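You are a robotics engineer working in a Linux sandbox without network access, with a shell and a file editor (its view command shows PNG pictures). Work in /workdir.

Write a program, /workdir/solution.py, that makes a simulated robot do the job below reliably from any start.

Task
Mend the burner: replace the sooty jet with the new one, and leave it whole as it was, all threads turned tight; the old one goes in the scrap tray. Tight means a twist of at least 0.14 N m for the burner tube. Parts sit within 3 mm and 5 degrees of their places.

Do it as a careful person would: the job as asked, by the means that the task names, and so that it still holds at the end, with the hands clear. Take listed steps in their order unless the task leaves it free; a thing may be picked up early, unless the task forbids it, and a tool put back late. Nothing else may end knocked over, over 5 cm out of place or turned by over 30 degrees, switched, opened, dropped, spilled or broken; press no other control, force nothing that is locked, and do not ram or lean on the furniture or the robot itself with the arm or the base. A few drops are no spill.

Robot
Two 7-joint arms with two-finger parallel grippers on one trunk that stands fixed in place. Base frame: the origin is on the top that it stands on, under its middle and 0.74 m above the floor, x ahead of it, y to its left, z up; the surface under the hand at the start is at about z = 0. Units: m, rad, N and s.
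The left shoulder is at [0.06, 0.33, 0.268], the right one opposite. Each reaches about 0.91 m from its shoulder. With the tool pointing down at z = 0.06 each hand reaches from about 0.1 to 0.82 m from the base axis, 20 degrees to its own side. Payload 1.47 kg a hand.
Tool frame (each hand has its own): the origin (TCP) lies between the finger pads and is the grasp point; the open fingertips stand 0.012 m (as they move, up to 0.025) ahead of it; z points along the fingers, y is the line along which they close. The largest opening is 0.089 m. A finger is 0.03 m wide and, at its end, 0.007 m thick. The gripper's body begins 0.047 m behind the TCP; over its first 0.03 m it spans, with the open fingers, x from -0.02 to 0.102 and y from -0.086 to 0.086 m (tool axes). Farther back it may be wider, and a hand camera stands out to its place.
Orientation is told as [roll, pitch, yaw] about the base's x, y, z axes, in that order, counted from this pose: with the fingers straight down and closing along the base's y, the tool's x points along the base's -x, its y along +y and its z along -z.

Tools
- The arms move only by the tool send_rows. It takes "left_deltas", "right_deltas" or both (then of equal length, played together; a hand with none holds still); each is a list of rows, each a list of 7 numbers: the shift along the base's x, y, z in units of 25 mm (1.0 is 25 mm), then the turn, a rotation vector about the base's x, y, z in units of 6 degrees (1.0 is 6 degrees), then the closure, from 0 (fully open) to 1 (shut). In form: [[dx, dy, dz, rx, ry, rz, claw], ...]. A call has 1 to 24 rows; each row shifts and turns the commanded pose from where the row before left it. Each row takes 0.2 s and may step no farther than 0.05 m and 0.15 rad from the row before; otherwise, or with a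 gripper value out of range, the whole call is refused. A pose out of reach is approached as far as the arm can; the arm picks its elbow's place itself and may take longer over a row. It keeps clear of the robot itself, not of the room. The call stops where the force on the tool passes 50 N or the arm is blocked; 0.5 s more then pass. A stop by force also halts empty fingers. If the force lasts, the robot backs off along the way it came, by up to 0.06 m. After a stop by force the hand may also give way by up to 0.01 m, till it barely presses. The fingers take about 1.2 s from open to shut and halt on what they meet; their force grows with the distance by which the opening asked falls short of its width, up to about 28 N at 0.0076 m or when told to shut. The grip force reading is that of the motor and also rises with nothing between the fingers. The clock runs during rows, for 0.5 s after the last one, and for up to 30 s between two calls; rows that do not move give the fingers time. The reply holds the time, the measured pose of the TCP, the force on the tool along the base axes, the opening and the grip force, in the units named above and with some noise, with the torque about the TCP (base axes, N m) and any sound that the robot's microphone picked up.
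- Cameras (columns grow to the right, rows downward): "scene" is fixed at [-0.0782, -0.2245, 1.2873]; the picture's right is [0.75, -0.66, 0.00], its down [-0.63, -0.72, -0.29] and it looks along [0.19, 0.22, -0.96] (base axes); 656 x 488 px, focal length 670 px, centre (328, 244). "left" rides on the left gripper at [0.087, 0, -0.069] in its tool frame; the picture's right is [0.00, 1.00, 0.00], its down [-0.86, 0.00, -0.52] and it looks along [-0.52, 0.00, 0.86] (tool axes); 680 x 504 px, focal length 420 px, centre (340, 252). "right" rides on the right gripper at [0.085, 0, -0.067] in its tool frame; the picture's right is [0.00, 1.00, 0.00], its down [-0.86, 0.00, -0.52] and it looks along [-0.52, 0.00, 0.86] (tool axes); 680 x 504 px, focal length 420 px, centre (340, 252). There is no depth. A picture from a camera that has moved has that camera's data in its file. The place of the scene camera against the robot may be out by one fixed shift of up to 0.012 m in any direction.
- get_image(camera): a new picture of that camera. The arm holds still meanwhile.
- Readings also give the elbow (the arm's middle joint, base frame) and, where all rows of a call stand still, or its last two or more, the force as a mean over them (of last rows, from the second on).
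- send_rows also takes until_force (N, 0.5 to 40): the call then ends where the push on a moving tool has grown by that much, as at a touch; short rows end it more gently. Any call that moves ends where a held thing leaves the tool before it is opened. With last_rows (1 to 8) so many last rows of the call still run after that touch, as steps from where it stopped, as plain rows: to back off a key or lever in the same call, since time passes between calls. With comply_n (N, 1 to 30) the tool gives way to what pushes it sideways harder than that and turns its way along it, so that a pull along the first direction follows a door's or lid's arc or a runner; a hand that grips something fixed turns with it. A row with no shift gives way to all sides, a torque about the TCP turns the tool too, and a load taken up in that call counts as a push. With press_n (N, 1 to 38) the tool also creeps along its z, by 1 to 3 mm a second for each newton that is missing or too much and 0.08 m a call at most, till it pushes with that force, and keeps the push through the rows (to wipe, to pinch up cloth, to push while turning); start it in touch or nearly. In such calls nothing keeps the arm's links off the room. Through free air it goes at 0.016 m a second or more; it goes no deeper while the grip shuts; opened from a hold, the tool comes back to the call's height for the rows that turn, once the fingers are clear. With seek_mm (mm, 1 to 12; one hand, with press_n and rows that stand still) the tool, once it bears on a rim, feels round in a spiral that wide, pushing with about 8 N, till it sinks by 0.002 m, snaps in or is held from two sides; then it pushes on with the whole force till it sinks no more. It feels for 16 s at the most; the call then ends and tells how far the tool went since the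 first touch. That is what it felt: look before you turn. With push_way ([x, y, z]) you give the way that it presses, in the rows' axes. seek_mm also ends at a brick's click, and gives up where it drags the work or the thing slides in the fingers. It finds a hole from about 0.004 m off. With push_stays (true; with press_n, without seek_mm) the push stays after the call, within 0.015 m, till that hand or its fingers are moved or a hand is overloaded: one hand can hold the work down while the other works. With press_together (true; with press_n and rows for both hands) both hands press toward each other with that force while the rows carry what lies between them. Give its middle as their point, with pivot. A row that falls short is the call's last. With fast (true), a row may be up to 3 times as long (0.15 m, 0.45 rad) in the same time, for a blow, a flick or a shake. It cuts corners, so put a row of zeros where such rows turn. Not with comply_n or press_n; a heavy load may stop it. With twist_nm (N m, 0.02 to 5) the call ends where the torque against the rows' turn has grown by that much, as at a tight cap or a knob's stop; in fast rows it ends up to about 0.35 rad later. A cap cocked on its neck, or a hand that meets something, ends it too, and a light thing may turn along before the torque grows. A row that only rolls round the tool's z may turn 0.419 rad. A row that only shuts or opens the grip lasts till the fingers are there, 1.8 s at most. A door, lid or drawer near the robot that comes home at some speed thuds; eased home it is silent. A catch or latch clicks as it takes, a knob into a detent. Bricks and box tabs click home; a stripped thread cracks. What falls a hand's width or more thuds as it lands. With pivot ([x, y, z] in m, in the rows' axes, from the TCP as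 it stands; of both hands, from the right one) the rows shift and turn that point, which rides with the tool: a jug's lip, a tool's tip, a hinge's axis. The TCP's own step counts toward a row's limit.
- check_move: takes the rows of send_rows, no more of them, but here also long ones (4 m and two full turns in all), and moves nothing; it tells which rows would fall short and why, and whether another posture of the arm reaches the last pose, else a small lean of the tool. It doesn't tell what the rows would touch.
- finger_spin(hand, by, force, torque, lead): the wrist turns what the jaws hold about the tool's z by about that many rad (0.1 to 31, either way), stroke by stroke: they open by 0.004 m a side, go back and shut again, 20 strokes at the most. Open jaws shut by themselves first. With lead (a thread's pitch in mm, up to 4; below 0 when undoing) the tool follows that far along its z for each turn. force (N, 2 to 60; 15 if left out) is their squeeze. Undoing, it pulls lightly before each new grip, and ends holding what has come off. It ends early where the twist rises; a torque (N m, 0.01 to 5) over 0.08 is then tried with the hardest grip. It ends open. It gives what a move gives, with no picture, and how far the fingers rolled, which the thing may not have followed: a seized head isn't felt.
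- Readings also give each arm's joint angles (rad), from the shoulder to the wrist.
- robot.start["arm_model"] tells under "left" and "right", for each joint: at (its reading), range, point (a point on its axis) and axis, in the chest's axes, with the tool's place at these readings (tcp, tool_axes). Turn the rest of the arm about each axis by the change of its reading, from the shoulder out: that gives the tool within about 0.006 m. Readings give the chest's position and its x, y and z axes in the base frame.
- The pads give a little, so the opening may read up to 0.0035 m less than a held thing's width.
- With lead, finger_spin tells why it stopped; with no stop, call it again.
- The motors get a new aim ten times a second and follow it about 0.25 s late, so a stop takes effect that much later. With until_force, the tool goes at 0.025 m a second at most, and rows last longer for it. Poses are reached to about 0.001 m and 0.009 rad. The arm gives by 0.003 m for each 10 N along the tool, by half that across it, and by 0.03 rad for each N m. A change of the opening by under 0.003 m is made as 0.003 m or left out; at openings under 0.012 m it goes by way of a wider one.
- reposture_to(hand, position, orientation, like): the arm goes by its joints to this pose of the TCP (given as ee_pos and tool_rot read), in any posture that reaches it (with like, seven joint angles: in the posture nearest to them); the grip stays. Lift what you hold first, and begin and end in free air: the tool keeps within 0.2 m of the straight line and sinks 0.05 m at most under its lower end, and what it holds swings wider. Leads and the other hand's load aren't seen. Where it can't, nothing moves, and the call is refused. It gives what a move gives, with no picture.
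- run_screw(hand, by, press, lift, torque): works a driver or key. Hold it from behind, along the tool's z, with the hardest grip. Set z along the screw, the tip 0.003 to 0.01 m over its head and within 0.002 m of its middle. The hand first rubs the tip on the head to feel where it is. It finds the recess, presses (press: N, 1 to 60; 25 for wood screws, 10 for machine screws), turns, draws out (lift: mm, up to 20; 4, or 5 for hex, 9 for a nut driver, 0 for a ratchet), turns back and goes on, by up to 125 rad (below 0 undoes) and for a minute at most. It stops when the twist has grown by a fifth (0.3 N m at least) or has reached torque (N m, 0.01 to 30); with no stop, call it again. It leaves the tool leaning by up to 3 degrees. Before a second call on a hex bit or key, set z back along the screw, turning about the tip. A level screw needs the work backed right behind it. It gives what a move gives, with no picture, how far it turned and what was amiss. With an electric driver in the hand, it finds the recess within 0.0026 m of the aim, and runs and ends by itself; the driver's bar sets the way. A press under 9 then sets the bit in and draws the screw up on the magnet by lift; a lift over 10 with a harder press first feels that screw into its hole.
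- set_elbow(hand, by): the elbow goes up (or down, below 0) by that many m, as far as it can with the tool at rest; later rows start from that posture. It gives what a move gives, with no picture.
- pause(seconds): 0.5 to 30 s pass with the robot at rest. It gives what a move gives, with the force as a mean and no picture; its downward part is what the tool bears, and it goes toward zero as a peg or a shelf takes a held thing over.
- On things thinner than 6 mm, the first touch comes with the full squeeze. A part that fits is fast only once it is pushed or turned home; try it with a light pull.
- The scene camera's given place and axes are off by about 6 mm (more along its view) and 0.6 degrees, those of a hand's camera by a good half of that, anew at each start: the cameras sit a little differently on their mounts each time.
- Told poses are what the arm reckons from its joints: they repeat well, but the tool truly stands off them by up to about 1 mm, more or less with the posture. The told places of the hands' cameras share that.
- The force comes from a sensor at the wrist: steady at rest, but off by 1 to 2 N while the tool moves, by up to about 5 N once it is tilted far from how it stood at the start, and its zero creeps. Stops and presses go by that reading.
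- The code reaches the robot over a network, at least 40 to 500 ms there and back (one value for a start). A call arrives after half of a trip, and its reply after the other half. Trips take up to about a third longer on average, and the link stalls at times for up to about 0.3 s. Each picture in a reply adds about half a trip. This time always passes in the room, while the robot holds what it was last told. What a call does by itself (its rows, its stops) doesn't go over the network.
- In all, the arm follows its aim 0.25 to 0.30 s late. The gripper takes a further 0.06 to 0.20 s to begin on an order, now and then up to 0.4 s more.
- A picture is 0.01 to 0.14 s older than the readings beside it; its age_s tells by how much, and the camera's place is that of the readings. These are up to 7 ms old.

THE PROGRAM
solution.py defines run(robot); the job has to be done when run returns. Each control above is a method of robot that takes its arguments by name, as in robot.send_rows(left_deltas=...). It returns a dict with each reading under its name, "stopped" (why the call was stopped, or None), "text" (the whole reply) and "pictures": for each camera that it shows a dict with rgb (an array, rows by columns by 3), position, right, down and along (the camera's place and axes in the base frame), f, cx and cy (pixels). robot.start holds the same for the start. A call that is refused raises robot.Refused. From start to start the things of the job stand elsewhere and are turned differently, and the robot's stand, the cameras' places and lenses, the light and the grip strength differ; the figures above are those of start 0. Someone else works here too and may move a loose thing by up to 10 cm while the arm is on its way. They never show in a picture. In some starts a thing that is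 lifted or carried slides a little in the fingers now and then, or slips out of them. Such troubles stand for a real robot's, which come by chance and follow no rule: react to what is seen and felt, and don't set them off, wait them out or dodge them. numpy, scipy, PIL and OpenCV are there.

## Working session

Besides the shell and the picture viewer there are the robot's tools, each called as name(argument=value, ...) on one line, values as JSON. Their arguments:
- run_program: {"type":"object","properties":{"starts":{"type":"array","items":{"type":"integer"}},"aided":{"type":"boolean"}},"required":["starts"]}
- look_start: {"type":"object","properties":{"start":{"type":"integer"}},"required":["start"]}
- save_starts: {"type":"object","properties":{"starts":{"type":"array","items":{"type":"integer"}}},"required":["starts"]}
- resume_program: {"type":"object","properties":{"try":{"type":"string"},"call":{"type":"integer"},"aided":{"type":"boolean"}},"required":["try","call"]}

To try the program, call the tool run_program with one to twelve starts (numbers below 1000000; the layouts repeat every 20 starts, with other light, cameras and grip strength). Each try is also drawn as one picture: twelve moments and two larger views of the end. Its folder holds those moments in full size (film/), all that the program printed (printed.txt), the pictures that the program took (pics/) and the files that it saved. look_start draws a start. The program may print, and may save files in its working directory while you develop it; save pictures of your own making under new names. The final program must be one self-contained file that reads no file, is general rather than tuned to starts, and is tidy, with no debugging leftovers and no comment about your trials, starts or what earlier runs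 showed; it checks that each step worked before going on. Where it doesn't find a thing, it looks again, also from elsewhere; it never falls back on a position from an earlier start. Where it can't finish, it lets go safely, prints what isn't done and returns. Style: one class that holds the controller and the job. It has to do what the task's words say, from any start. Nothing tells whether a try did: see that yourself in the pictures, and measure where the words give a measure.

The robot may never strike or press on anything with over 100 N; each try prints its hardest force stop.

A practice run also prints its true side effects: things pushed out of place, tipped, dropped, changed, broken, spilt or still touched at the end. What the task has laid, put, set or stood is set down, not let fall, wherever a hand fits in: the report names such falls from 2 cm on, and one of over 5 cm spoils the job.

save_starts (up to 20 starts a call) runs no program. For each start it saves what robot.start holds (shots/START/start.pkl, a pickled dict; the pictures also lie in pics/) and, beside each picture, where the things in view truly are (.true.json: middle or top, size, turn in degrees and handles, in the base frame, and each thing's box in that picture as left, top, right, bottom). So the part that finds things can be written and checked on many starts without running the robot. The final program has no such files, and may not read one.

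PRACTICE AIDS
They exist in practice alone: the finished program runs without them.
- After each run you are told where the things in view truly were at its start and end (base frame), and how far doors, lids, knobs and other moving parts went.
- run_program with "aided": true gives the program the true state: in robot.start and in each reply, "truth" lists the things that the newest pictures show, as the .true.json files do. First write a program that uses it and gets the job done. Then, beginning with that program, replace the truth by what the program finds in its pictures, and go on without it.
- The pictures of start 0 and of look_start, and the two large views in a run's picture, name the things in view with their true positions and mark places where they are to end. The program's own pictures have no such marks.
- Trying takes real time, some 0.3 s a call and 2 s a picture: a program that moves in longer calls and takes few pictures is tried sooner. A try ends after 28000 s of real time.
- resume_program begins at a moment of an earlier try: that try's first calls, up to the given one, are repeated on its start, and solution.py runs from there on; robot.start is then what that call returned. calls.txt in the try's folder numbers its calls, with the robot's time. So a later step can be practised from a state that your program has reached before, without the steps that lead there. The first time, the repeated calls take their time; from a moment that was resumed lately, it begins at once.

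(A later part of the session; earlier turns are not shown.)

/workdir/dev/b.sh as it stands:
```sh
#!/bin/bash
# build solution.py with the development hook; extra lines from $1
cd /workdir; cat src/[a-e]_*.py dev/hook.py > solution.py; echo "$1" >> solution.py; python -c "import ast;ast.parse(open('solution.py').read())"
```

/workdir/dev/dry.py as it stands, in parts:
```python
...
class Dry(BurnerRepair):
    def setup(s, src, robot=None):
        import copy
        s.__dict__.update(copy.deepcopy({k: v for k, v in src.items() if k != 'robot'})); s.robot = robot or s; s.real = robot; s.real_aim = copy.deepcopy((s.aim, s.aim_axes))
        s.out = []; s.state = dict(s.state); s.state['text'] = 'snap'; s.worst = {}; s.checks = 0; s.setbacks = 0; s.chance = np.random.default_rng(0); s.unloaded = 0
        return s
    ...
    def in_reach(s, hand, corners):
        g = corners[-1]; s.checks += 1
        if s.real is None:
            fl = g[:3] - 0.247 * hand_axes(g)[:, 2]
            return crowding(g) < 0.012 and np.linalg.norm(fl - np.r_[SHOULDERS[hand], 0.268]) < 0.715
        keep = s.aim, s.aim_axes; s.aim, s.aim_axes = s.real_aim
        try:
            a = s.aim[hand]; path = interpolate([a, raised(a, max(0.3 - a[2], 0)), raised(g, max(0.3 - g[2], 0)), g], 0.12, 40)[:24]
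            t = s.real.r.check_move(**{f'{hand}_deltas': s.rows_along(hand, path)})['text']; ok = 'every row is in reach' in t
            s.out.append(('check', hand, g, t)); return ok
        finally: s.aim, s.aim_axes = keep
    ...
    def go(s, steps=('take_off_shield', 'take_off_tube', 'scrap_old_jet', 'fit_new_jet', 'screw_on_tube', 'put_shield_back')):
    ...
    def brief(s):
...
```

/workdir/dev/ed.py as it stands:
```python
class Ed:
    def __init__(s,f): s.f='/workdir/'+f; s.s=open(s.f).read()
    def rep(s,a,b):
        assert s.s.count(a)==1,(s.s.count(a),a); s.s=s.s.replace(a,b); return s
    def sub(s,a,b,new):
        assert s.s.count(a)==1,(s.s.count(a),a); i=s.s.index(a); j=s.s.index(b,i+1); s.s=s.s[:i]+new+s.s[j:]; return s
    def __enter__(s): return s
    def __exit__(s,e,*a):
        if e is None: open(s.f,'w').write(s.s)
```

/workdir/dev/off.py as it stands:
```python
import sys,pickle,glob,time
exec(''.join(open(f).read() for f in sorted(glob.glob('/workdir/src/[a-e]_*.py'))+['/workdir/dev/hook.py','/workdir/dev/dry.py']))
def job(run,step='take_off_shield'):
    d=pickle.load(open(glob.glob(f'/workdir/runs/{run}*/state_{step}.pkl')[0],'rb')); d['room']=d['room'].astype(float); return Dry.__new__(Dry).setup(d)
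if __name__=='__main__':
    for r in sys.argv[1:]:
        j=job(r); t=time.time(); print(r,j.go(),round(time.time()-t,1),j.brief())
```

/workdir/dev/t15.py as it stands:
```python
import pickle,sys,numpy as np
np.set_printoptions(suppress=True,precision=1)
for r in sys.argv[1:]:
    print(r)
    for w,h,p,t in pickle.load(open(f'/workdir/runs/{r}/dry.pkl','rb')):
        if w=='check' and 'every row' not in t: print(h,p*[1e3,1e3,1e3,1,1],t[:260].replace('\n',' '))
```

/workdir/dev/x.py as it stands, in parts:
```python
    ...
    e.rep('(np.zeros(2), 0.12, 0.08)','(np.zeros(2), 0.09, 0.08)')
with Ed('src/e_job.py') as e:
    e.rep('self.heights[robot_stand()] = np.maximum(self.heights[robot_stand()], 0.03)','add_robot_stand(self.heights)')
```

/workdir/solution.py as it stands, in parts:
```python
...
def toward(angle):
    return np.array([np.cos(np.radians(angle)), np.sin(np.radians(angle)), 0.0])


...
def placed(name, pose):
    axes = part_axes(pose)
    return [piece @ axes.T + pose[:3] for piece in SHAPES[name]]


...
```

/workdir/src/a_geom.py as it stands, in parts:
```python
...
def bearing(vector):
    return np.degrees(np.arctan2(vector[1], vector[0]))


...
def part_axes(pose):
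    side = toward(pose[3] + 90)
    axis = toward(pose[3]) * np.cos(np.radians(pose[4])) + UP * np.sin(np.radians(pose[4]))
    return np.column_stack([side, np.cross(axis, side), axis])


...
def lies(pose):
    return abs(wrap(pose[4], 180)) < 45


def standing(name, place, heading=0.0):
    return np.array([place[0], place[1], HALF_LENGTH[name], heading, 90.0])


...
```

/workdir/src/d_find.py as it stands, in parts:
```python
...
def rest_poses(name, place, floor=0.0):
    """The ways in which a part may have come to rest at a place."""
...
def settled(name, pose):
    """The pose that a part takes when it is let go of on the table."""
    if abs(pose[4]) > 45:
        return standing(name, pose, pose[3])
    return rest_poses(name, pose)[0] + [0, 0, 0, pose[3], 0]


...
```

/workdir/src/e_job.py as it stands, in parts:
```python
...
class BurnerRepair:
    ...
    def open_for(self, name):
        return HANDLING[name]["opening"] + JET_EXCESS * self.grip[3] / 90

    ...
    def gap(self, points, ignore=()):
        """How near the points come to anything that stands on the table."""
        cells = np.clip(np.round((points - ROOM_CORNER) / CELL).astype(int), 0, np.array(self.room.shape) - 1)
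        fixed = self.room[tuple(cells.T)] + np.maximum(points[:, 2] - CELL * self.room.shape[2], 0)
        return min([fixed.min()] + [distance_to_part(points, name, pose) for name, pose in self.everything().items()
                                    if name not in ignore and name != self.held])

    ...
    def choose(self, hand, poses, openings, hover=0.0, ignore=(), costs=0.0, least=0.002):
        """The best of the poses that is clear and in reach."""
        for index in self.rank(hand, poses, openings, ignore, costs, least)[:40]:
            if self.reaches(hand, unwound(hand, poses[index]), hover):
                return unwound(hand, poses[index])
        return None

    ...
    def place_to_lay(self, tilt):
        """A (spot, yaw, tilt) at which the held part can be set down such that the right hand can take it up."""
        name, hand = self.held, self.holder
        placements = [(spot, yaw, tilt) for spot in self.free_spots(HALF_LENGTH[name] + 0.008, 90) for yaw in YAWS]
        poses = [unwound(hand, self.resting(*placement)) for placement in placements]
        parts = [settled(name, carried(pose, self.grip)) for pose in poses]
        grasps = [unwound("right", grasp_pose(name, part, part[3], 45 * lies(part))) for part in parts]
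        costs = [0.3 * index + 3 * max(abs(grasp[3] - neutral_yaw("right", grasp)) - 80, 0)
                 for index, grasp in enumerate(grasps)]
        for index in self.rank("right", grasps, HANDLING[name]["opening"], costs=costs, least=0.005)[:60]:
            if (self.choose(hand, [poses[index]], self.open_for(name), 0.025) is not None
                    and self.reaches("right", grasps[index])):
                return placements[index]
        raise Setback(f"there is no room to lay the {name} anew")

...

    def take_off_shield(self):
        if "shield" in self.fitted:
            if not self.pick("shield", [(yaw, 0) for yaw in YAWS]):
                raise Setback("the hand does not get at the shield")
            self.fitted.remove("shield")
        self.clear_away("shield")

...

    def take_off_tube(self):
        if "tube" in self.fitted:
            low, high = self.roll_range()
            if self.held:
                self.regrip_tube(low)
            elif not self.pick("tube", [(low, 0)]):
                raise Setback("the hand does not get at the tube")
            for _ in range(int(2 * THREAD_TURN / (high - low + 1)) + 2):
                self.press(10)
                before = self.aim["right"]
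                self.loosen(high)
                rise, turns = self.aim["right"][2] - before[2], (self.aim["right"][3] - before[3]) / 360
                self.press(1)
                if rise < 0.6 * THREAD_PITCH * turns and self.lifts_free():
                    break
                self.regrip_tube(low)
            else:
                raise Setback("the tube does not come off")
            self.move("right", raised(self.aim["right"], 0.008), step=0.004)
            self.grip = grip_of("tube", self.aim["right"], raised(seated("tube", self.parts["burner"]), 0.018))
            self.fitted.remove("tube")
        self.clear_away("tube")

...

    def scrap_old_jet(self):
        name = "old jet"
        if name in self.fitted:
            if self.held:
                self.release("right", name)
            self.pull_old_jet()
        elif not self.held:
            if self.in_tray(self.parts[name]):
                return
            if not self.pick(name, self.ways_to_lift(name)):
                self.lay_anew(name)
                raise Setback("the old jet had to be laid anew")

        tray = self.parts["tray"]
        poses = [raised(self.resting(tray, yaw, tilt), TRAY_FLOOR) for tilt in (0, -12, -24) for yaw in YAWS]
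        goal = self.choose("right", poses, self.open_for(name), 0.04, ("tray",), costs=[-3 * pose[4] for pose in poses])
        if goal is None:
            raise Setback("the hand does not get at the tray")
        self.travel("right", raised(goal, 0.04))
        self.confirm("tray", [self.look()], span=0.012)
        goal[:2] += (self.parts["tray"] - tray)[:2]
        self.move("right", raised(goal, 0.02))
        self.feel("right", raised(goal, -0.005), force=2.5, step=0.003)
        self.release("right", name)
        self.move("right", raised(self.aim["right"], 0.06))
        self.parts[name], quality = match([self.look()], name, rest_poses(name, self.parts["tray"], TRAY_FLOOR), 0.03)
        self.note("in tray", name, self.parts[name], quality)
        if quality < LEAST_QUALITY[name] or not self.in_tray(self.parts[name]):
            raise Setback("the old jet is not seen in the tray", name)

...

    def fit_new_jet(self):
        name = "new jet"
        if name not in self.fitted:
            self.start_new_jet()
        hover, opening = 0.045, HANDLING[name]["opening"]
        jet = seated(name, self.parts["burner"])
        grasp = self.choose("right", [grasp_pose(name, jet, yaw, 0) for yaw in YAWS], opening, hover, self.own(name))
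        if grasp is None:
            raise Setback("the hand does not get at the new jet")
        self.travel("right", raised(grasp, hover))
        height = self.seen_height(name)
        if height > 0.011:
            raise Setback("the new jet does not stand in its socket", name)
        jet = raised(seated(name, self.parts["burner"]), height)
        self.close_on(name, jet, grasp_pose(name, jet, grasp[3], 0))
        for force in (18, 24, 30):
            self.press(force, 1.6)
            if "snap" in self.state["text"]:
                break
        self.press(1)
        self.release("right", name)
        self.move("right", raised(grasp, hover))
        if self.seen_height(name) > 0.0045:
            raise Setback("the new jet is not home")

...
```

```bash
cd /workdir; cat > dev/e1.py <<'E'
import sys; sys.path.insert(0,'dev')
from ed import Ed
with Ed('src/d_find.py') as e:
    e.rep('''    if abs(pose[4]) > 45:
        return standing(name, pose, pose[3])
    return rest_poses(name, pose)[0] + [0, 0, 0, pose[3], 0]
''','''    if lies(pose):
        return rest_poses(name, pose)[0] + [0, 0, 0, bearing(part_axes(pose)[:, 2]), 0]
    return standing(name, pose, pose[3])
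''')
with Ed('dev/dry.py') as e:
    e.rep("g = corners[-1]; s.checks += 1","g = min(corners[-2:], key=lambda c: c[2]); s.checks += 1")
E
python dev/e1.py; cd dev; time python off.py 040_start120 040_start121 040_start122 040_start123 040_start124 040_start125 040_start126 040_start127 040_start128 040_start138
```

```text
040_start120 ok 3.9 | pick(284,45,-29,0)84 set_(180,10,9,0)21 | pick(284,45,-132,0)57 set_(390,160,135,0)28 | get_(286,40,-134,-12)34 scra(214,204,-134,0)24 | pick:None pick(111,-132,-46,-15)3 plac:None plac:None plac:None plac:None plac:None plac(378,-119,-64,-15)14 set_(378,-119,-64,-15)14 pick(372,-115,-64,45)22 line(301,28,-101,-45)27 fit_(284,45,-119,0)34 | pick(390,160,124,0)28 line(284,45,132,0)71 | pick(180,10,-101,0)24 line(284,45,-79,0)81
040_start121 ok 5.8 | pick(335,46,-24,0)74 set_(170,60,-44,0)42 | pick(335,46,-132,0)95 set_(190,-30,69,0)16 | get_(336,40,-138,-12)73 scra(265,206,-129,0)26 | pick:None pick(342,-48,-8,30)9 plac(380,171,33,30)18 set_(380,171,33,30)18 pick(371,170,-58,45)17 line(352,62,-8,-45)18 fit_(335,46,-24,0)63 | pick(190,-30,-7,0)26 line(335,46,12,0)95 | pick(170,60,-44,0)42 line(335,46,-84,0)69
040_start122 ok 3.4 | pick(235,95,52,0)105 set_(170,30,22,0)7 | pick(235,95,-132,0)38 set_(140,80,31,0)17 | get_(235,89,-152,-12)20 scra(168,252,-109,-12)20 | pick:None pick(245,174,25,15)13 plac:None plac:None plac:None plac:None plac:None plac(340,-41,-166,15)9 set_(340,-41,-166,15)9 pick(332,-35,-77,45)20 line(251,78,-110,-45)16 fit_(235,95,-128,0)22 | pick(140,80,-139,0)20 line(235,95,12,0)43 | pick(170,30,17,0)6 line(235,95,17,0)109
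040_start123 ok 3.6 | pick(285,45,91,0)97 set_(180,10,79,0)26 | pick(285,45,-132,0)58 set_(220,-30,79,0)9 | get_(285,40,-144,-12)31 scra(214,205,-134,0)18 | pick:None pick(329,-106,140,15)23 plac:None plac(170,110,-76,15)4 set_(170,110,-76,15)4 pick(161,110,-77,45)22 line(297,25,-116,-45)20 fit_(285,45,-119,0)34 | pick(220,-30,-122,0)14 line(285,45,12,0)55 | pick(180,10,-11,0)14 line(285,45,-59,0)59
040_start124 ok 3.4 | pick(285,45,91,0)89 set_(200,-10,109,0)23 | pick(285,45,-132,0)47 set_(170,50,67,0)19 | get_(286,39,-144,-12)23 scra(215,204,-134,0)18 | pick:None pick:None pickL(79,-51,8,0)-3 plac:None plac:None plac:None plac:None plac:None plac:None placL(380,-110,-6,0)3 set_L(380,-110,-6,0)3 look(364,-101,-67,30)30 pick(375,-102,-96,45)16 line(297,24,-116,-45)26 fit_(285,45,-119,0)29 | pick(170,50,-134,0)26 line(285,45,12,0)50 | pick(200,-10,24,0)15 line(285,45,66,0)96
040_start125 ok 1.5 | pick(336,45,-24,0)56 set_(200,100,-42,0)45 | pick(336,45,-132,0)86 set_(460,0,146,0)12 | get_(338,40,-118,-12)61 scra(210,-1,-125,0)23 | pick(372,-150,-155,45)20 line(347,25,-111,-45)26 fit_(336,45,-114,0)74 | pick(460,0,140,0)7 line(336,45,132,0)90 | pick(200,100,-132,0)31 line(336,45,-54,0)60
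040_start126 ok 2.2 | pick(335,144,120,0)23 set_(220,110,110,0)53 | pick(335,144,84,0)7 set_(180,0,122,0)28 | get_:None get_:None get_:None get_:None get_:None get_(333,139,-165,-12)-3 scra(264,310,-132,0)28 | pick(69,148,22,45)9 line(328,167,43,-45)26 fit_(335,144,120,0)23 | pick(180,0,110,0)26 line(335,144,132,0)24 | pick(220,110,80,0)36 line(335,144,120,0)23
040_start127 ok 5.7 | pick(334,145,-0,0)65 set_(230,110,-9,0)14 | pick(334,145,-132,0)57 set_(270,70,80,0)12 | get_(336,140,-135,-12)34 scra(263,305,-132,0)31 | pick:None pick(82,142,-23,15)23 plac:None plac:None plac:None plac:None plac(170,18,-162,15)7 set_(170,18,-162,15)7 pick(170,6,18,55)18 line(334,167,29,-35)46 fit_(334,145,30,0)34 | pick(270,70,58,0)14 line(334,145,72,0)54 | pick(230,110,-99,0)25 line(334,145,-62,0)49
040_start128 ok 6.9 | pick(285,45,121,0)93 set_(410,150,126,0)36 | pick(285,45,-132,0)94 set_(190,30,121,0)46 | get_(288,40,-123,-12)50 scra(215,204,-134,0)18 | pick:None pick(239,-142,-136,30)3 plac(419,-39,-69,30)6 set_(419,-39,-69,30)6 pick(412,-35,-70,45)21 line(306,33,-86,-45)34 fit_(285,45,-89,0)55 | pick(190,30,-100,0)29 line(285,45,12,0)92 | pick(410,150,126,0)36 line(285,45,31,0)119
040_start138 ok 5.6 | pick(285,45,-59,0)62 set_(180,10,-96,0)18 | pick(285,45,-132,0)57 set_(220,-30,79,0)12 | get_(285,40,-144,-12)31 scra(214,204,-134,0)18 | pick:None pick(369,12,15,15)-3 plac:None plac(340,190,-62,15)3 set_(340,190,-62,15)3 pick(331,190,-62,45)18 line(296,25,-116,-45)21 fit_(285,45,-119,0)34 | pick(220,-30,-122,0)14 line(285,45,12,0)55 | pick(180,10,-11,0)14 line(285,45,-4,0)75
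real	0m42.777s
user	0m42.687s
sys	0m0.256s
```

```bash
cd /workdir; python - <<'E'
import sys; sys.path.insert(0,'dev')
from ed import Ed
with Ed('src/e_job.py') as e:
    e.rep("self.choose(hand, [poses[index]], self.open_for(name), 0.025) is not None","self.choose(hand, [poses[index]], self.open_for(name), 0.025, least=0.007) is not None")
E
cat src/[a-e]_*.py dev/hook.py dev/dry.py > solution.py
cat > dev/mc.py <<'E'
from off import *
import copy
N=int(sys.argv[1]); rng=np.random.default_rng(int(time.time()))
for r in sys.argv[2:]:
    j=job(r); a=j.go(('take_off_shield','take_off_tube','scrap_old_jet'))
    if a!='ok': print(r,a); continue
    base={k:v for k,v in j.__dict__.items() if k not in('robot','real')}
    for k in range(N):
        j=Dry.__new__(Dry).setup(base); p0=j.parts.pop('new jet')
        while True:
            p=p0+[*(toward(rng.uniform(0,360))*rng.uniform(0.03,0.09)),rng.uniform(0,360),0]
            pts=np.vstack(placed('new jet',p))
            if j.gap(pts)>0.008: break
        j.parts['new jet']=p; res=j.go(('fit_new_jet',)); b=j.brief().replace('plac:None ','')
        print(r[-3:],np.round(p[:2]*1000),int(p[3]%360),res,b if res!='ok' or 'L' in b else ('relay' if 'plac' in b else 'direct'),flush=True)
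E
cd dev; (OMP_NUM_THREADS=1 python mc.py 10 040_start12{0,1,2,3,4,5,6,7,8} 040_start138 > mc.txt 2>&1 &)
```

```text
(no output)
```

run_program(starts=[129,130,131,132,133,134,135,136,137,139], aided=true)

```text
start 129: the program ran to its end; ended at 70 s after 56 calls; force stops 0; side effects: none; picture: runs/041_start129/film.png
truly, at the start (base frame, m): wind shield middle [0.235, 0.145, 0.109], turned -90.0 degrees; new jet middle [0.208, 0.053, 0.006], turned -87.0 degrees; burner tube middle [0.235, 0.145, 0.104], turned -90.0 degrees; scrap tray top [0.105, 0.101, 0.004], turned 51.0 degrees; burner leaflet middle [0.477, 0.26, 0.133], turned -84.0 degrees; bench burner middle [0.235, 0.145, 0.038], turned -90.0 degrees; small gas can middle [0.215, -0.135, 0.07], turned -90.0 degrees; scrap tray middle [0.105, 0.101, 0.009], turned 51.0 degrees
truly, at the end (base frame, m): wind shield middle [0.235, 0.145, 0.109], turned -90.0 degrees; new jet middle [0.208, 0.053, 0.006], turned -87.0 degrees; burner tube middle [0.235, 0.145, 0.104], turned -90.0 degrees; scrap tray top [0.105, 0.101, 0.004], turned 51.0 degrees; bench burner middle [0.235, 0.145, 0.038], turned -90.0 degrees; scrap tray middle [0.105, 0.101, 0.009], turned 51.0 degrees; small gas can middle [0.215, -0.135, 0.07], turned -90.0 degrees; burner leaflet middle [0.477, 0.26, 0.133], turned -84.0 degrees
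ok

start 130: the program ran to its end; ended at 53 s after 46 calls; force stops 0; side effects: none; picture: runs/041_start130/film.png
truly, at the start (base frame, m): wind shield middle [0.335, 0.095, 0.109], turned -90.0 degrees; new jet middle [0.387, -0.097, 0.006], turned -118.0 degrees; burner tube middle [0.335, 0.095, 0.104], turned -90.0 degrees; scrap tray top [0.208, 0.05, 0.004], turned -112.0 degrees; small gas can middle [0.315, -0.185, 0.07], turned -90.0 degrees; burner leaflet middle [0.567, 0.07, 0.133], turned -75.0 degrees; bench burner middle [0.335, 0.095, 0.038], turned -90.0 degrees; scrap tray middle [0.208, 0.05, 0.009], turned -112.0 degrees; thumbtack middle [0.245, -0.265, 0.016], turned -90.0 degrees; thumbtack middle [0.245, -0.305, 0.016], turned -90.0 degrees; thumbtack middle [0.245, -0.345, 0.016], turned -90.0 degrees
truly, at the end (base frame, m): wind shield middle [0.335, 0.095, 0.109], turned -90.0 degrees; new jet middle [0.387, -0.097, 0.006], turned -118.0 degrees; burner tube middle [0.335, 0.095, 0.104], turned -90.0 degrees; scrap tray top [0.208, 0.05, 0.004], turned -112.0 degrees; small gas can middle [0.315, -0.185, 0.07], turned -90.0 degrees; bench burner middle [0.335, 0.095, 0.038], turned -90.0 degrees; thumbtack middle [0.245, -0.265, 0.016], turned -90.0 degrees; scrap tray middle [0.208, 0.05, 0.009], turned -112.0 degrees; burner leaflet middle [0.567, 0.07, 0.133], turned -75.0 degrees; thumbtack middle [0.245, -0.305, 0.016], turned -90.0 degrees; thumbtack middle [0.245, -0.345, 0.016], turned -90.0 degrees; thick adapter nozzle middle [0.245, -0.43, 0.02], turned -90.0 degrees; refill leaflet middle [0.614, -0.395, 0.133], turned -90.0 degrees
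ok

start 131: the program ran to its end; ended at 61 s after 53 calls; force stops 0; side effects: none; picture: runs/041_start131/film.png
truly, at the start (base frame, m): wind shield middle [0.285, 0.045, 0.109], turned -90.0 degrees; new jet middle [0.19, 0.121, 0.006], turned -23.0 degrees; burner tube middle [0.285, 0.045, 0.104], turned -90.0 degrees; scrap tray top [0.215, 0.205, 0.004], turned -90.0 degrees; burner leaflet middle [0.531, 0.095, 0.133], turned -86.0 degrees; bench burner middle [0.285, 0.045, 0.038], turned -90.0 degrees; scrap tray middle [0.215, 0.205, 0.009], turned -90.0 degrees; small gas can middle [0.265, -0.235, 0.07], turned -90.0 degrees
truly, at the end (base frame, m): wind shield middle [0.285, 0.045, 0.109], turned -90.0 degrees; new jet middle [0.19, 0.121, 0.006], turned -23.0 degrees; burner tube middle [0.285, 0.045, 0.104], turned -90.0 degrees; scrap tray top [0.215, 0.205, 0.004], turned -90.0 degrees; scrap tray middle [0.215, 0.205, 0.009], turned -90.0 degrees; bench burner middle [0.285, 0.045, 0.038], turned -90.0 degrees; burner leaflet middle [0.531, 0.095, 0.133], turned -86.0 degrees
FAIL scrap_old_jet: the hands do not get at the old jet

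start 132: the program ran to its end; ended at 58 s after 50 calls; force stops 0; side effects: none; picture: runs/041_start132/film.png
truly, at the start (base frame, m): wind shield middle [0.335, 0.095, 0.109], turned -90.0 degrees; new jet middle [0.237, 0.054, 0.006], turned 161.0 degrees; burner tube middle [0.335, 0.095, 0.104], turned -90.0 degrees; scrap tray top [0.265, 0.255, 0.004], turned -90.0 degrees; burner leaflet middle [0.523, 0.201, 0.133], turned -94.0 degrees; scrap tray middle [0.265, 0.255, 0.009], turned -90.0 degrees; bench burner middle [0.335, 0.095, 0.038], turned -90.0 degrees; small gas can middle [0.315, -0.185, 0.07], turned -90.0 degrees
truly, at the end (base frame, m): wind shield middle [0.335, 0.095, 0.109], turned -90.0 degrees; new jet middle [0.237, 0.054, 0.006], turned 161.0 degrees; burner tube middle [0.335, 0.095, 0.104], turned -90.0 degrees; scrap tray top [0.265, 0.255, 0.004], turned -90.0 degrees; bench burner middle [0.335, 0.095, 0.038], turned -90.0 degrees; scrap tray middle [0.265, 0.255, 0.009], turned -90.0 degrees; small gas can middle [0.315, -0.185, 0.07], turned -90.0 degrees; burner leaflet middle [0.523, 0.201, 0.133], turned -94.0 degrees; thumbtack middle [0.245, -0.305, 0.016], turned -90.0 degrees; thumbtack middle [0.245, -0.345, 0.016], turned -90.0 degrees
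ok

start 133: the program ran to its end; ended at 65 s after 50 calls; force stops 0; side effects: none; picture: runs/041_start133/film.png
truly, at the start (base frame, m): wind shield middle [0.235, 0.145, 0.109], turned -90.0 degrees; new jet middle [0.274, -0.005, 0.006], turned 81.0 degrees; burner tube middle [0.235, 0.145, 0.104], turned -90.0 degrees; burner leaflet middle [0.433, 0.249, 0.133], turned -100.0 degrees; bench burner middle [0.235, 0.145, 0.038], turned -90.0 degrees; small gas can middle [0.215, -0.135, 0.07], turned -90.0 degrees; refill leaflet middle [0.514, -0.345, 0.133], turned -90.0 degrees
truly, at the end (base frame, m): wind shield middle [0.235, 0.145, 0.109], turned -90.0 degrees; new jet middle [0.274, -0.005, 0.006], turned 81.0 degrees; burner tube middle [0.235, 0.145, 0.104], turned -90.0 degrees; small gas can middle [0.215, -0.135, 0.07], turned -90.0 degrees; bench burner middle [0.235, 0.145, 0.038], turned -90.0 degrees; scrap tray middle [0.091, 0.091, 0.009], turned 80.0 degrees; thumbtack middle [0.145, -0.215, 0.016], turned -90.0 degrees; thumbtack middle [0.145, -0.255, 0.016], turned -90.0 degrees; burner leaflet middle [0.433, 0.249, 0.133], turned -100.0 degrees; refill leaflet middle [0.514, -0.345, 0.133], turned -90.0 degrees
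ok

start 134: the program ran to its end; ended at 62 s after 55 calls; force stops 0; side effects: none; picture: runs/041_start134/film.png
truly, at the start (base frame, m): wind shield middle [0.335, 0.095, 0.109], turned -90.0 degrees; new jet middle [0.119, -0.002, 0.006], turned 72.0 degrees; burner tube middle [0.335, 0.095, 0.104], turned -90.0 degrees; scrap tray top [0.265, 0.255, 0.004], turned -90.0 degrees; burner leaflet middle [0.572, 0.075, 0.133], turned -106.0 degrees; scrap tray middle [0.265, 0.255, 0.009], turned -90.0 degrees; small gas can middle [0.315, -0.185, 0.07], turned -90.0 degrees; bench burner middle [0.335, 0.095, 0.038], turned -90.0 degrees; refill leaflet middle [0.614, -0.395, 0.133], turned -90.0 degrees
truly, at the end (base frame, m): wind shield middle [0.335, 0.095, 0.109], turned -90.0 degrees; new jet middle [0.119, -0.002, 0.006], turned 72.0 degrees; burner tube middle [0.335, 0.095, 0.104], turned -90.0 degrees; scrap tray top [0.265, 0.255, 0.004], turned -90.0 degrees; bench burner middle [0.335, 0.095, 0.038], turned -90.0 degrees; small gas can middle [0.315, -0.185, 0.07], turned -90.0 degrees; scrap tray middle [0.265, 0.255, 0.009], turned -90.0 degrees; burner leaflet middle [0.572, 0.075, 0.133], turned -106.0 degrees
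ok

start 135: the program ran to its end; ended at 64 s after 53 calls; force stops 0; side effects: none; picture: runs/041_start135/film.png
truly, at the start (base frame, m): wind shield middle [0.335, 0.145, 0.109], turned -90.0 degrees; new jet middle [0.299, 0.23, 0.006], turned -76.0 degrees; burner tube middle [0.335, 0.145, 0.104], turned -90.0 degrees; scrap tray top [0.265, 0.305, 0.004], turned -90.0 degrees; burner leaflet middle [0.579, 0.108, 0.133], turned -92.0 degrees; bench burner middle [0.335, 0.145, 0.038], turned -90.0 degrees; small gas can middle [0.315, -0.135, 0.07], turned -90.0 degrees; scrap tray middle [0.265, 0.305, 0.009], turned -90.0 degrees; thumbtack middle [0.245, -0.215, 0.016], turned -90.0 degrees
truly, at the end (base frame, m): wind shield middle [0.335, 0.145, 0.109], turned -90.0 degrees; new jet middle [0.299, 0.23, 0.006], turned -76.0 degrees; scrap tray top [0.265, 0.305, 0.004], turned -90.0 degrees; scrap tray middle [0.265, 0.305, 0.009], turned -90.0 degrees; bench burner middle [0.335, 0.145, 0.038], turned -90.0 degrees; burner leaflet middle [0.579, 0.108, 0.133], turned -92.0 degrees; small gas can middle [0.315, -0.135, 0.07], turned -90.0 degrees
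FAIL scrap_old_jet: the hands do not get at the old jet

start 136: the program ran to its end; ended at 64 s after 49 calls; force stops 0; side effects: none; picture: runs/041_start136/film.png
truly, at the start (base frame, m): wind shield middle [0.335, 0.145, 0.109], turned -90.0 degrees; new jet middle [0.221, -0.048, 0.006], turned -104.0 degrees; burner tube middle [0.335, 0.145, 0.104], turned -90.0 degrees; scrap tray top [0.265, 0.305, 0.004], turned -90.0 degrees; small gas can middle [0.315, -0.135, 0.07], turned -90.0 degrees; burner leaflet middle [0.616, 0.111, 0.133], turned -90.0 degrees; bench burner middle [0.335, 0.145, 0.038], turned -90.0 degrees; scrap tray middle [0.265, 0.305, 0.009], turned -90.0 degrees; refill leaflet middle [0.614, -0.345, 0.133], turned -90.0 degrees
truly, at the end (base frame, m): wind shield middle [0.335, 0.145, 0.109], turned -90.0 degrees; new jet middle [0.221, -0.048, 0.006], turned -104.0 degrees; burner tube middle [0.335, 0.145, 0.104], turned -90.0 degrees; scrap tray top [0.265, 0.305, 0.004], turned -90.0 degrees; small gas can middle [0.315, -0.135, 0.07], turned -90.0 degrees; bench burner middle [0.335, 0.145, 0.038], turned -90.0 degrees; scrap tray middle [0.265, 0.305, 0.009], turned -90.0 degrees; burner leaflet middle [0.616, 0.111, 0.133], turned -90.0 degrees
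ok

start 137: the program ran to its end; ended at 68 s after 51 calls; force stops 0; side effects: none; picture: runs/041_start137/film.png
truly, at the start (base frame, m): wind shield middle [0.285, 0.045, 0.109], turned -90.0 degrees; new jet middle [0.229, -0.159, 0.006], turned -23.0 degrees; burner tube middle [0.285, 0.045, 0.104], turned -90.0 degrees; scrap tray top [0.215, 0.205, 0.004], turned -90.0 degrees; burner leaflet middle [0.497, 0.166, 0.133], turned -93.0 degrees; bench burner middle [0.285, 0.045, 0.038], turned -90.0 degrees; small gas can middle [0.265, -0.235, 0.07], turned -90.0 degrees; scrap tray middle [0.215, 0.205, 0.009], turned -90.0 degrees; thumbtack middle [0.195, -0.315, 0.016], turned -90.0 degrees
truly, at the end (base frame, m): wind shield middle [0.285, 0.045, 0.109], turned -90.0 degrees; new jet middle [0.229, -0.159, 0.006], turned -23.0 degrees; burner tube middle [0.285, 0.045, 0.104], turned -90.0 degrees; small gas can middle [0.265, -0.235, 0.07], turned -90.0 degrees; thumbtack middle [0.195, -0.315, 0.016], turned -90.0 degrees; thumbtack middle [0.195, -0.355, 0.016], turned -90.0 degrees; bench burner middle [0.285, 0.045, 0.038], turned -90.0 degrees; scrap tray middle [0.215, 0.205, 0.009], turned -90.0 degrees
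ok

start 139: the program ran to its end; ended at 109 s after 71 calls; force stops 0; side effects: none; picture: runs/041_start139/film.png
truly, at the start (base frame, m): wind shield middle [0.285, 0.045, 0.109], turned -90.0 degrees; new jet middle [0.331, -0.112, 0.006], turned -135.0 degrees; burner tube middle [0.285, 0.045, 0.104], turned -90.0 degrees; scrap tray top [0.215, 0.205, 0.004], turned -90.0 degrees; small gas can middle [0.265, -0.235, 0.07], turned -90.0 degrees; burner leaflet middle [0.566, 0.137, 0.133], turned -89.0 degrees; bench burner middle [0.285, 0.045, 0.038], turned -90.0 degrees; scrap tray middle [0.215, 0.205, 0.009], turned -90.0 degrees; thumbtack middle [0.195, -0.315, 0.016], turned -90.0 degrees
truly, at the end (base frame, m): wind shield middle [0.285, 0.045, 0.109], turned -90.0 degrees; new jet middle [0.402, -0.108, 0.006], turned -139.0 degrees; burner tube middle [0.285, 0.045, 0.104], turned -90.0 degrees; scrap tray top [0.215, 0.205, 0.004], turned -90.0 degrees; small gas can middle [0.265, -0.235, 0.07], turned -90.0 degrees; bench burner middle [0.285, 0.045, 0.038], turned -90.0 degrees; burner leaflet middle [0.566, 0.137, 0.133], turned -89.0 degrees; thumbtack middle [0.195, -0.315, 0.016], turned -90.0 degrees; thumbtack middle [0.195, -0.355, 0.016], turned -90.0 degrees; thumbtack middle [0.195, -0.395, 0.016], turned -90.0 degrees; scrap tray middle [0.215, 0.205, 0.009], turned -90.0 degrees; refill leaflet middle [0.564, -0.445, 0.133], turned -90.0 degrees
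ok
```

```bash
cd /workdir/dev; python t15.py 041_start131 041_start135 | cut -c1-170 | head -6; for s in 129 130 132 133 134 136 137 139; do echo $s $(tail -1 ../runs/041_start$s/dry.txt | sed 's/plac:None //g'); done; cat mc.txt | cut -c1-250
```

```text
041_start131
left [285.7  52.6  62.7 265.  -42. ] left hand would fall short: row 5, 6, 7 (row 5: the arm would meet the other arm; short by 0.078 m and 0.14 rad; another posture of t
left [287.1  52.3  62.7 255.  -42. ] left hand would fall short: row 5, 6, 7 (row 5: the arm would meet the other arm; short by 0.071 m and 0.105 rad; another posture of 
left [284.3  52.6  62.7 275.  -42. ] left hand would fall short: row 5, 6, 7 (row 5: the arm would meet the other arm; short by 0.085 m and 0.175 rad; another posture of 
left [282.9  52.3  62.7 285.  -42. ] left hand would fall short: row 5, 6, 7 (row 5: the arm would meet the other arm; short by 0.091 m and 0.209 rad; another posture of 
left [281.5  51.8  62.7 295.  -42. ] left hand would fall short: row 5, 6, 7 (row 5: the arm would meet the other arm; short by 0.097 m and 0.244 rad; no clear posture re
129 | pick(234,144,-40,0)81 set_(260,-40,-25,0)27 | pick(234,144,-132,0)95 set_(360,160,118,0)20 | get_(236,139,-144,-12)45 scra(104,100,-114,0)20 | pick:None pick(207,52,10,0)2 x plac(300,260,82,0)26 set_(300,260,82,0)26 pick(295,252,-8,45)7 x x x line(255,133,-97,-45)16 fit_(234,144,-100,0)72 | pick(360,160,121,0)24 line(234,144,132,0)93 | pick(260,-40,-115,0)18 line(234,144,-70,0)80
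130 | pick(334,95,-27,0)31 set_(230,-120,29,0)12 | pick(334,95,-132,0)73 set_(220,120,119,0)27 | get_(336,90,-122,-12)66 scra(206,50,-129,0)22 | pick(378,-92,-80,45)8 line(346,75,-115,-45)40 fit_(334,95,-117,0)67 | pick(220,120,-130,0)37 line(334,95,12,0)59 | pick(230,-120,39,0)23 line(334,95,43,0)59
132 | pick(335,95,33,0)52 set_(180,0,20,0)41 | pick(335,95,-132,0)64 set_(150,80,61,0)33 | get_(336,90,-132,-12)49 scra(265,254,-131,0)26 | pick:None pick(244,64,-10,15)5 plac(376,-50,-102,15)12 set_(376,-50,-102,15)12 pick(375,-48,78,45)20 line(323,115,61,-45)26 fit_(335,95,63,0)59 | pick(150,80,42,0)43 line(335,95,72,0)69 | pick(180,-0,-130,0)50 line(335,95,-117,0)52
133 | pick(236,144,-130,0)13 set_(160,-70,51,0)30 | pick(236,144,-24,0)19 set_(470,-20,140,0)8 | get_(237,139,-149,-12)5 scra(87,90,-116,0)5 | pick(283,-9,100,45)8 x line(212,144,108,-45)5 fit_(236,144,110,0)39 | pick(470,-20,143,0)13 line(236,144,132,0)42 | pick(160,-70,51,0)30 line(236,144,140,0)33
134 | pick(335,96,-27,0)63 set_(230,70,-12,0)12 | pick(335,96,-132,0)55 set_(160,80,113,0)26 | get_(335,91,-142,-12)31 scra(264,256,-131,0)23 | pick:None pick(110,5,-116,-15)5 plac(428,185,96,-15)19 set_(428,185,96,-15)19 pick(412,195,-86,45)19 x x x x line(329,119,46,-45)23 fit_(335,96,33,0)32 | pick(160,80,74,0)24 line(335,96,72,0)52 | pick(230,70,-97,0)17 line(335,96,-52,0)67
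136 | pick(335,145,30,0)109 set_(230,110,-4,0)23 | pick(335,145,-132,0)58 set_(470,100,146,0)16 | get_(336,140,-135,-12)35 x x scra(267,301,-132,-12)15 | pick(212,-45,-90,45)12 line(346,125,-118,-45)35 fit_(335,145,-120,0)34 | pick(470,100,134,0)16 line(335,145,132,0)72 | pick(230,110,-99,0)25 line(335,145,-65,0)78
137 | pick(286,45,121,0)98 set_(190,-10,112,0)30 | pick(286,45,-132,0)56 set_(150,70,89,0)17 | get_(287,40,-143,-12)30 scra(216,204,-104,0)24 | pick:None pick(231,-161,98,-15)9 plac(331,200,117,-15)10 set_(331,200,117,-15)10 pick(330,191,27,45)6 line(286,68,30,-45)16 fit_(286,45,31,0)37 | pick(150,70,13,0)38 line(286,45,12,0)58 | pick(190,-10,22,0)23 line(286,45,61,0)84
139 | pick(285,45,-89,0)92 set_(180,10,-101,0)25 | pick(285,45,-132,0)57 set_(420,80,142,0)28 | get_(285,40,-144,-12)31 scra(214,204,-134,0)18 | pick(398,-100,-99,45)31 line(296,25,-116,-45)20 fit_(285,45,-119,0)34 | pick(420,80,131,0)28 line(285,45,132,0)71 | pick(180,10,-101,0)25 line(285,45,-89,0)92
120 [ 101. -164.] 4 ok relay
120 [ 104. -170.] 231 ok relay
120 [140. -85.] 145 ok relay
120 [ 76. -64.] 155 ok relay
120 [  78. -144.] 115 ok relay
120 [ 181. -169.] 32 ok direct
120 [ 182. -162.] 276 ok relay
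120 [  91. -194.] 33 ok direct
120 [ 154. -155.] 282 ok relay
120 [ 152. -152.] 293 ok relay
121 [393. -16.] 25 ok relay
121 [373. -76.] 307 ok relay
121 [ 362. -128.] 259 ok relay
121 [398.   1.] 300 ok relay
121 [376. -80.] 289 ok relay
121 [400. -78.] 339 ok relay
121 [391. -93.] 75 ok relay
121 [403. -69.] 258 ok relay
121 [400. -54.] 243 ok relay
121 [ 386. -105.] 18 ok relay
122 [280. 184.] 207 ok relay
122 [312. 198.] 160 ok relay
122 [269. 239.] 162 ok relay
122 [231. 214.] 165 ok relay
122 [257. 216.] 232 ok relay
122 [330. 160.] 234 ok relay
122 [237. 222.] 349 ok relay
122 [317. 198.] 135 ok relay
122 [308. 170.] 267 ok relay
122 [185. 179.] 270 ok relay
123 [ 374. -173.] 323 ok relay
123 [340. -24.] 200 ok relay
123 [279. -45.] 281 ok relay
123 [ 289. -175.] 267 ok relay
123 [320. -55.] 207 ok relay
123 [386. -81.] 55 ok | pick:None pick:None pickL(381,-88,-72,-15)-5 placL(347,-144,29,-15)16 set_L(347,-144,29,-15)16 look(331,-124,-97,30)25 pick(332,-135,-66,45)6 line(297,25,-116,-45)20 fit_(285,45,-119,0)34
123 [ 312. -191.] 297 ok relay
123 [ 281. -157.] 95 ok relay
123 [ 300. -157.] 147 ok relay
123 [ 354. -129.] 194 ok relay
124 [ 66. -95.] 354 ok direct
124 [ 42. -59.] 179 ok | pick:None pick:None pickL(50,-59,91,-15)-5 placL(354,-187,0,-15)7 set_L(354,-187,0,-15)7 look(350,-162,-120,30)20 pick(345,-172,-89,45)16 line(297,24,-116,-45)26 fit_(285,45,-119,0)29
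124 [ 108. -132.] 95 ok direct
124 [ 88. -89.] 11 ok relay
124 [ 52. -94.] 121 FAIL fit_new_jet: neither hand gets at the new jet | pick:None pick:None pick:None
124 [  52. -137.] 321 FAIL fit_new_jet: neither hand gets at the new jet | pick:None pick:None pick:None
124 [ 60. -86.] 199 ok relay
124 [ 41. -68.] 43 FAIL fit_new_jet: neither hand gets at the new jet | pick:None pick:None pick:None
124 [ 37. -79.] 55 FAIL fit_new_jet: neither hand gets at the new jet | pick:None pick:None pick:None
124 [  55. -101.] 224 ok | pick:None pick:None pickL(53,-102,136,-15)-3 placL(349,-178,0,-15)9 set_L(349,-178,0,-15)9 look(350,-162,-120,30)20 pick(345,-172,-89,45)16 line(297,24,-116,-45)26 fit_(285,45,-119,0)29
125 [354. -78.] 132 ok relay
125 [ 351. -109.] 228 ok relay
125 [ 412. -182.] 224 ok relay
125 [ 414. -183.] 14 ok relay
125 [ 340. -109.] 238 ok relay
125 [ 325. -172.] 145 ok relay
125 [ 434. -105.] 255 ok relay
125 [ 421. -125.] 50 ok relay
125 [ 360. -112.] 11 ok relay
125 [ 394. -118.] 169 ok direct
126 [148. 185.] 267 ok relay
126 [ 38. 219.] 217 FAIL fit_new_jet: neither hand gets at the new jet | pick:None pick:None pick:None
126 [ 54. 218.] 156 ok relay
126 [ 41. 118.] 19 ok direct
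126 [139. 174.] 155 ok relay
126 [137. 181.] 262 ok relay
126 [ -3. 145.] 50 FAIL fit_new_jet: neither hand gets at the new jet | pick:None pick:None pick:None
126 [116. 209.] 226 ok relay
126 [ 73. 122.] 15 ok relay
126 [116. 117.] 91 ok relay
127 [87. 88.] 36 ok relay
127 [158. 112.] 179 ok direct
127 [ -0. 127.] 5 ok direct
127 [ 28. 180.] 334 ok direct
127 [124. 141.] 29 ok relay
127 [ 41. 125.] 264 ok relay
127 [160. 102.] 208 ok relay
127 [ 49. 142.] 334 ok direct
127 [50. 81.] 215 ok relay
127 [ -4. 159.] 62 ok relay
128 [ 228. -183.] 13 ok relay
128 [ 192. -169.] 261 ok relay
128 [314. -94.] 340 ok direct
128 [ 313. -104.] 119 ok relay
128 [ 193. -181.] 229 ok relay
```

```bash
cd /workdir; dev/b.sh ""
```

```text
(no output)
```

run_program(starts=[140,142,146,153], aided=true)

```text
start 140: the program ran to its end; ended at 137 s after 90 calls; force stops 0; side effects: bn tube is still touched; picture: runs/042_start140/film.png
truly, at the start (base frame, m): wind shield middle [0.285, 0.045, 0.109], turned -90.0 degrees; new jet middle [0.113, -0.131, 0.006], turned -45.0 degrees; burner tube middle [0.285, 0.045, 0.104], turned -90.0 degrees; scrap tray top [0.215, 0.205, 0.004], turned -90.0 degrees; small gas can middle [0.265, -0.235, 0.07], turned -90.0 degrees; bench burner middle [0.285, 0.045, 0.038], turned -90.0 degrees; burner leaflet middle [0.538, 0.105, 0.133], turned -84.0 degrees; scrap tray middle [0.215, 0.205, 0.009], turned -90.0 degrees; thumbtack middle [0.195, -0.355, 0.016], turned -90.0 degrees; refill leaflet middle [0.564, -0.445, 0.133], turned -90.0 degrees
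truly, at the end (base frame, m): wind shield middle [0.18, 0.01, 0.051], turned -40.0 degrees; new jet middle [0.113, -0.131, 0.006], turned -45.0 degrees; burner tube middle [0.285, 0.044, 0.113], turned 148.0 degrees; scrap tray top [0.215, 0.205, 0.004], turned -90.0 degrees; bench burner middle [0.285, 0.045, 0.038], turned -90.0 degrees; scrap tray middle [0.215, 0.205, 0.009], turned -90.0 degrees; burner leaflet middle [0.538, 0.105, 0.133], turned -84.0 degrees
.py", line 1679, in wrapped
    try: return step()
                ~~~~^^
  File "solution.py", line 1385, in take_off_tube
    if rise < 0.6 * THREAD_PITCH * turns and self.lifts_free():
                                             ~~~~~~~~~~~~~~~^^
  File "solution.py", line 1366, in lifts_free
    self.note("weight", None, None, self.unloaded - self.state["right_wrist_force"][2])
    ~~~~~~~~~^^^^^^^^^^^^^^^^^^^^^^^^^^^^^^^^^^^^^^^^^^^^^^^^^^^^^^^^^^^^^^^^^^^^^^^^^^
  File "solution.py", line 1666, in note
    s.robot.say(f"# {what} {name} {None if pose is None else pose*K} q={q:.2f} {s.err(name,pose)}" + ('' if before is None else f' BEFORE {s.err(name,before)}'))
                                                                                ~~~~~^^^^^^^^^^^
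  File "solution.py", line 1657, in err
    t = s.robot.truth.get(TN[name])
                          ~~^^^^^^
KeyError: None

t 137.1

start 142: the program ran to its end; ended at 104 s after 66 calls; force stops 0; side effects: bn tube is still touched; picture: runs/042_start142/film.png
truly, at the start (base frame, m): wind shield middle [0.235, 0.095, 0.109], turned -90.0 degrees; new jet middle [0.245, 0.173, 0.006], turned 110.0 degrees; burner tube middle [0.235, 0.095, 0.104], turned -90.0 degrees; scrap tray top [0.165, 0.255, 0.004], turned -90.0 degrees; burner leaflet middle [0.487, 0.201, 0.133], turned -95.0 degrees; bench burner middle [0.235, 0.095, 0.038], turned -90.0 degrees; small gas can middle [0.215, -0.185, 0.07], turned -90.0 degrees
truly, at the end (base frame, m): wind shield middle [0.16, 0.03, 0.051], turned -115.0 degrees; new jet middle [0.245, 0.173, 0.006], turned 110.0 degrees; burner tube middle [0.234, 0.093, 0.109], turned 78.0 degrees; scrap tray top [0.165, 0.255, 0.004], turned -90.0 degrees; bench burner middle [0.234, 0.092, 0.04], turned -95.0 degrees; scrap tray middle [0.165, 0.255, 0.009], turned -90.0 degrees; burner leaflet middle [0.487, 0.201, 0.133], turned -95.0 degrees; small gas can middle [0.215, -0.185, 0.07], turned -90.0 degrees; thumbtack middle [0.145, -0.265, 0.016], turned -90.0 degrees; thumbtack middle [0.145, -0.305, 0.016], turned -90.0 degrees
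.py", line 1679, in wrapped
    try: return step()
                ~~~~^^
  File "solution.py", line 1385, in take_off_tube
    if rise < 0.6 * THREAD_PITCH * turns and self.lifts_free():
                                             ~~~~~~~~~~~~~~~^^
  File "solution.py", line 1366, in lifts_free
    self.note("weight", None, None, self.unloaded - self.state["right_wrist_force"][2])
    ~~~~~~~~~^^^^^^^^^^^^^^^^^^^^^^^^^^^^^^^^^^^^^^^^^^^^^^^^^^^^^^^^^^^^^^^^^^^^^^^^^^
  File "solution.py", line 1666, in note
    s.robot.say(f"# {what} {name} {None if pose is None else pose*K} q={q:.2f} {s.err(name,pose)}" + ('' if before is None else f' BEFORE {s.err(name,before)}'))
                                                                                ~~~~~^^^^^^^^^^^
  File "solution.py", line 1657, in err
    t = s.robot.truth.get(TN[name])
                          ~~^^^^^^
KeyError: None

t 104.3

start 146: the program ran to its end; ended at 134 s after 118 calls; force stops 0; side effects: bn tube is still touched; picture: runs/042_start146/film.png
truly, at the start (base frame, m): wind shield middle [0.335, 0.145, 0.109], turned -90.0 degrees; new jet middle [0.066, 0.158, 0.006], turned 38.0 degrees; burner tube middle [0.335, 0.145, 0.104], turned -90.0 degrees; scrap tray top [0.265, 0.305, 0.004], turned -90.0 degrees; burner leaflet middle [0.509, 0.117, 0.133], turned -89.0 degrees; small gas can middle [0.315, -0.135, 0.07], turned -90.0 degrees; bench burner middle [0.335, 0.145, 0.038], turned -90.0 degrees; scrap tray middle [0.265, 0.305, 0.009], turned -90.0 degrees; thumbtack middle [0.245, -0.215, 0.016], turned -90.0 degrees
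truly, at the end (base frame, m): wind shield middle [0.22, 0.11, 0.051], turned -90.0 degrees; new jet middle [0.066, 0.158, 0.006], turned 38.0 degrees; burner tube middle [0.335, 0.143, 0.109], turned -139.0 degrees; scrap tray top [0.265, 0.305, 0.004], turned -90.0 degrees; bench burner middle [0.335, 0.143, 0.04], turned -86.0 degrees; burner leaflet middle [0.509, 0.117, 0.133], turned -89.0 degrees; scrap tray middle [0.265, 0.305, 0.009], turned -90.0 degrees; small gas can middle [0.315, -0.135, 0.07], turned -90.0 degrees; thumbtack middle [0.245, -0.215, 0.016], turned -90.0 degrees
.py", line 1679, in wrapped
    try: return step()
                ~~~~^^
  File "solution.py", line 1385, in take_off_tube
    if rise < 0.6 * THREAD_PITCH * turns and self.lifts_free():
                                             ~~~~~~~~~~~~~~~^^
  File "solution.py", line 1366, in lifts_free
    self.note("weight", None, None, self.unloaded - self.state["right_wrist_force"][2])
    ~~~~~~~~~^^^^^^^^^^^^^^^^^^^^^^^^^^^^^^^^^^^^^^^^^^^^^^^^^^^^^^^^^^^^^^^^^^^^^^^^^^
  File "solution.py", line 1666, in note
    s.robot.say(f"# {what} {name} {None if pose is None else pose*K} q={q:.2f} {s.err(name,pose)}" + ('' if before is None else f' BEFORE {s.err(name,before)}'))
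                                                                                ~~~~~^^^^^^^^^^^
  File "solution.py", line 1657, in err
    t = s.robot.truth.get(TN[name])
                          ~~^^^^^^
KeyError: None

t 133.5

start 153: the program ran to its end; ended at 191 s after 117 calls; force stops 0; side effects: bn tube is still touched; picture: runs/042_start153/film.png
truly, at the start (base frame, m): wind shield middle [0.235, 0.145, 0.109], turned -90.0 degrees; new jet middle [0.274, -0.005, 0.006], turned 81.0 degrees; burner tube middle [0.235, 0.145, 0.104], turned -90.0 degrees; scrap tray top [0.091, 0.091, 0.004], turned 80.0 degrees; burner leaflet middle [0.433, 0.249, 0.133], turned -100.0 degrees; bench burner middle [0.235, 0.145, 0.038], turned -90.0 degrees; small gas can middle [0.215, -0.135, 0.07], turned -90.0 degrees
truly, at the end (base frame, m): wind shield middle [0.161, -0.069, 0.051], turned -90.0 degrees; new jet middle [0.274, -0.005, 0.006], turned 81.0 degrees; burner tube middle [0.235, 0.144, 0.113], turned 77.0 degrees; scrap tray top [0.091, 0.091, 0.004], turned 80.0 degrees; bench burner middle [0.235, 0.145, 0.038], turned -90.0 degrees; scrap tray middle [0.091, 0.091, 0.009], turned 80.0 degrees; burner leaflet middle [0.433, 0.249, 0.133], turned -100.0 degrees; small gas can middle [0.215, -0.135, 0.07], turned -90.0 degrees
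.py", line 1679, in wrapped
    try: return step()
                ~~~~^^
  File "solution.py", line 1385, in take_off_tube
    if rise < 0.6 * THREAD_PITCH * turns and self.lifts_free():
                                             ~~~~~~~~~~~~~~~^^
  File "solution.py", line 1366, in lifts_free
    self.note("weight", None, None, self.unloaded - self.state["right_wrist_force"][2])
    ~~~~~~~~~^^^^^^^^^^^^^^^^^^^^^^^^^^^^^^^^^^^^^^^^^^^^^^^^^^^^^^^^^^^^^^^^^^^^^^^^^^
  File "solution.py", line 1666, in note
    s.robot.say(f"# {what} {name} {None if pose is None else pose*K} q={q:.2f} {s.err(name,pose)}" + ('' if before is None else f' BEFORE {s.err(name,before)}'))
                                                                                ~~~~~^^^^^^^^^^^
  File "solution.py", line 1657, in err
    t = s.robot.truth.get(TN[name])
                          ~~^^^^^^
KeyError: None

t 191.3
```

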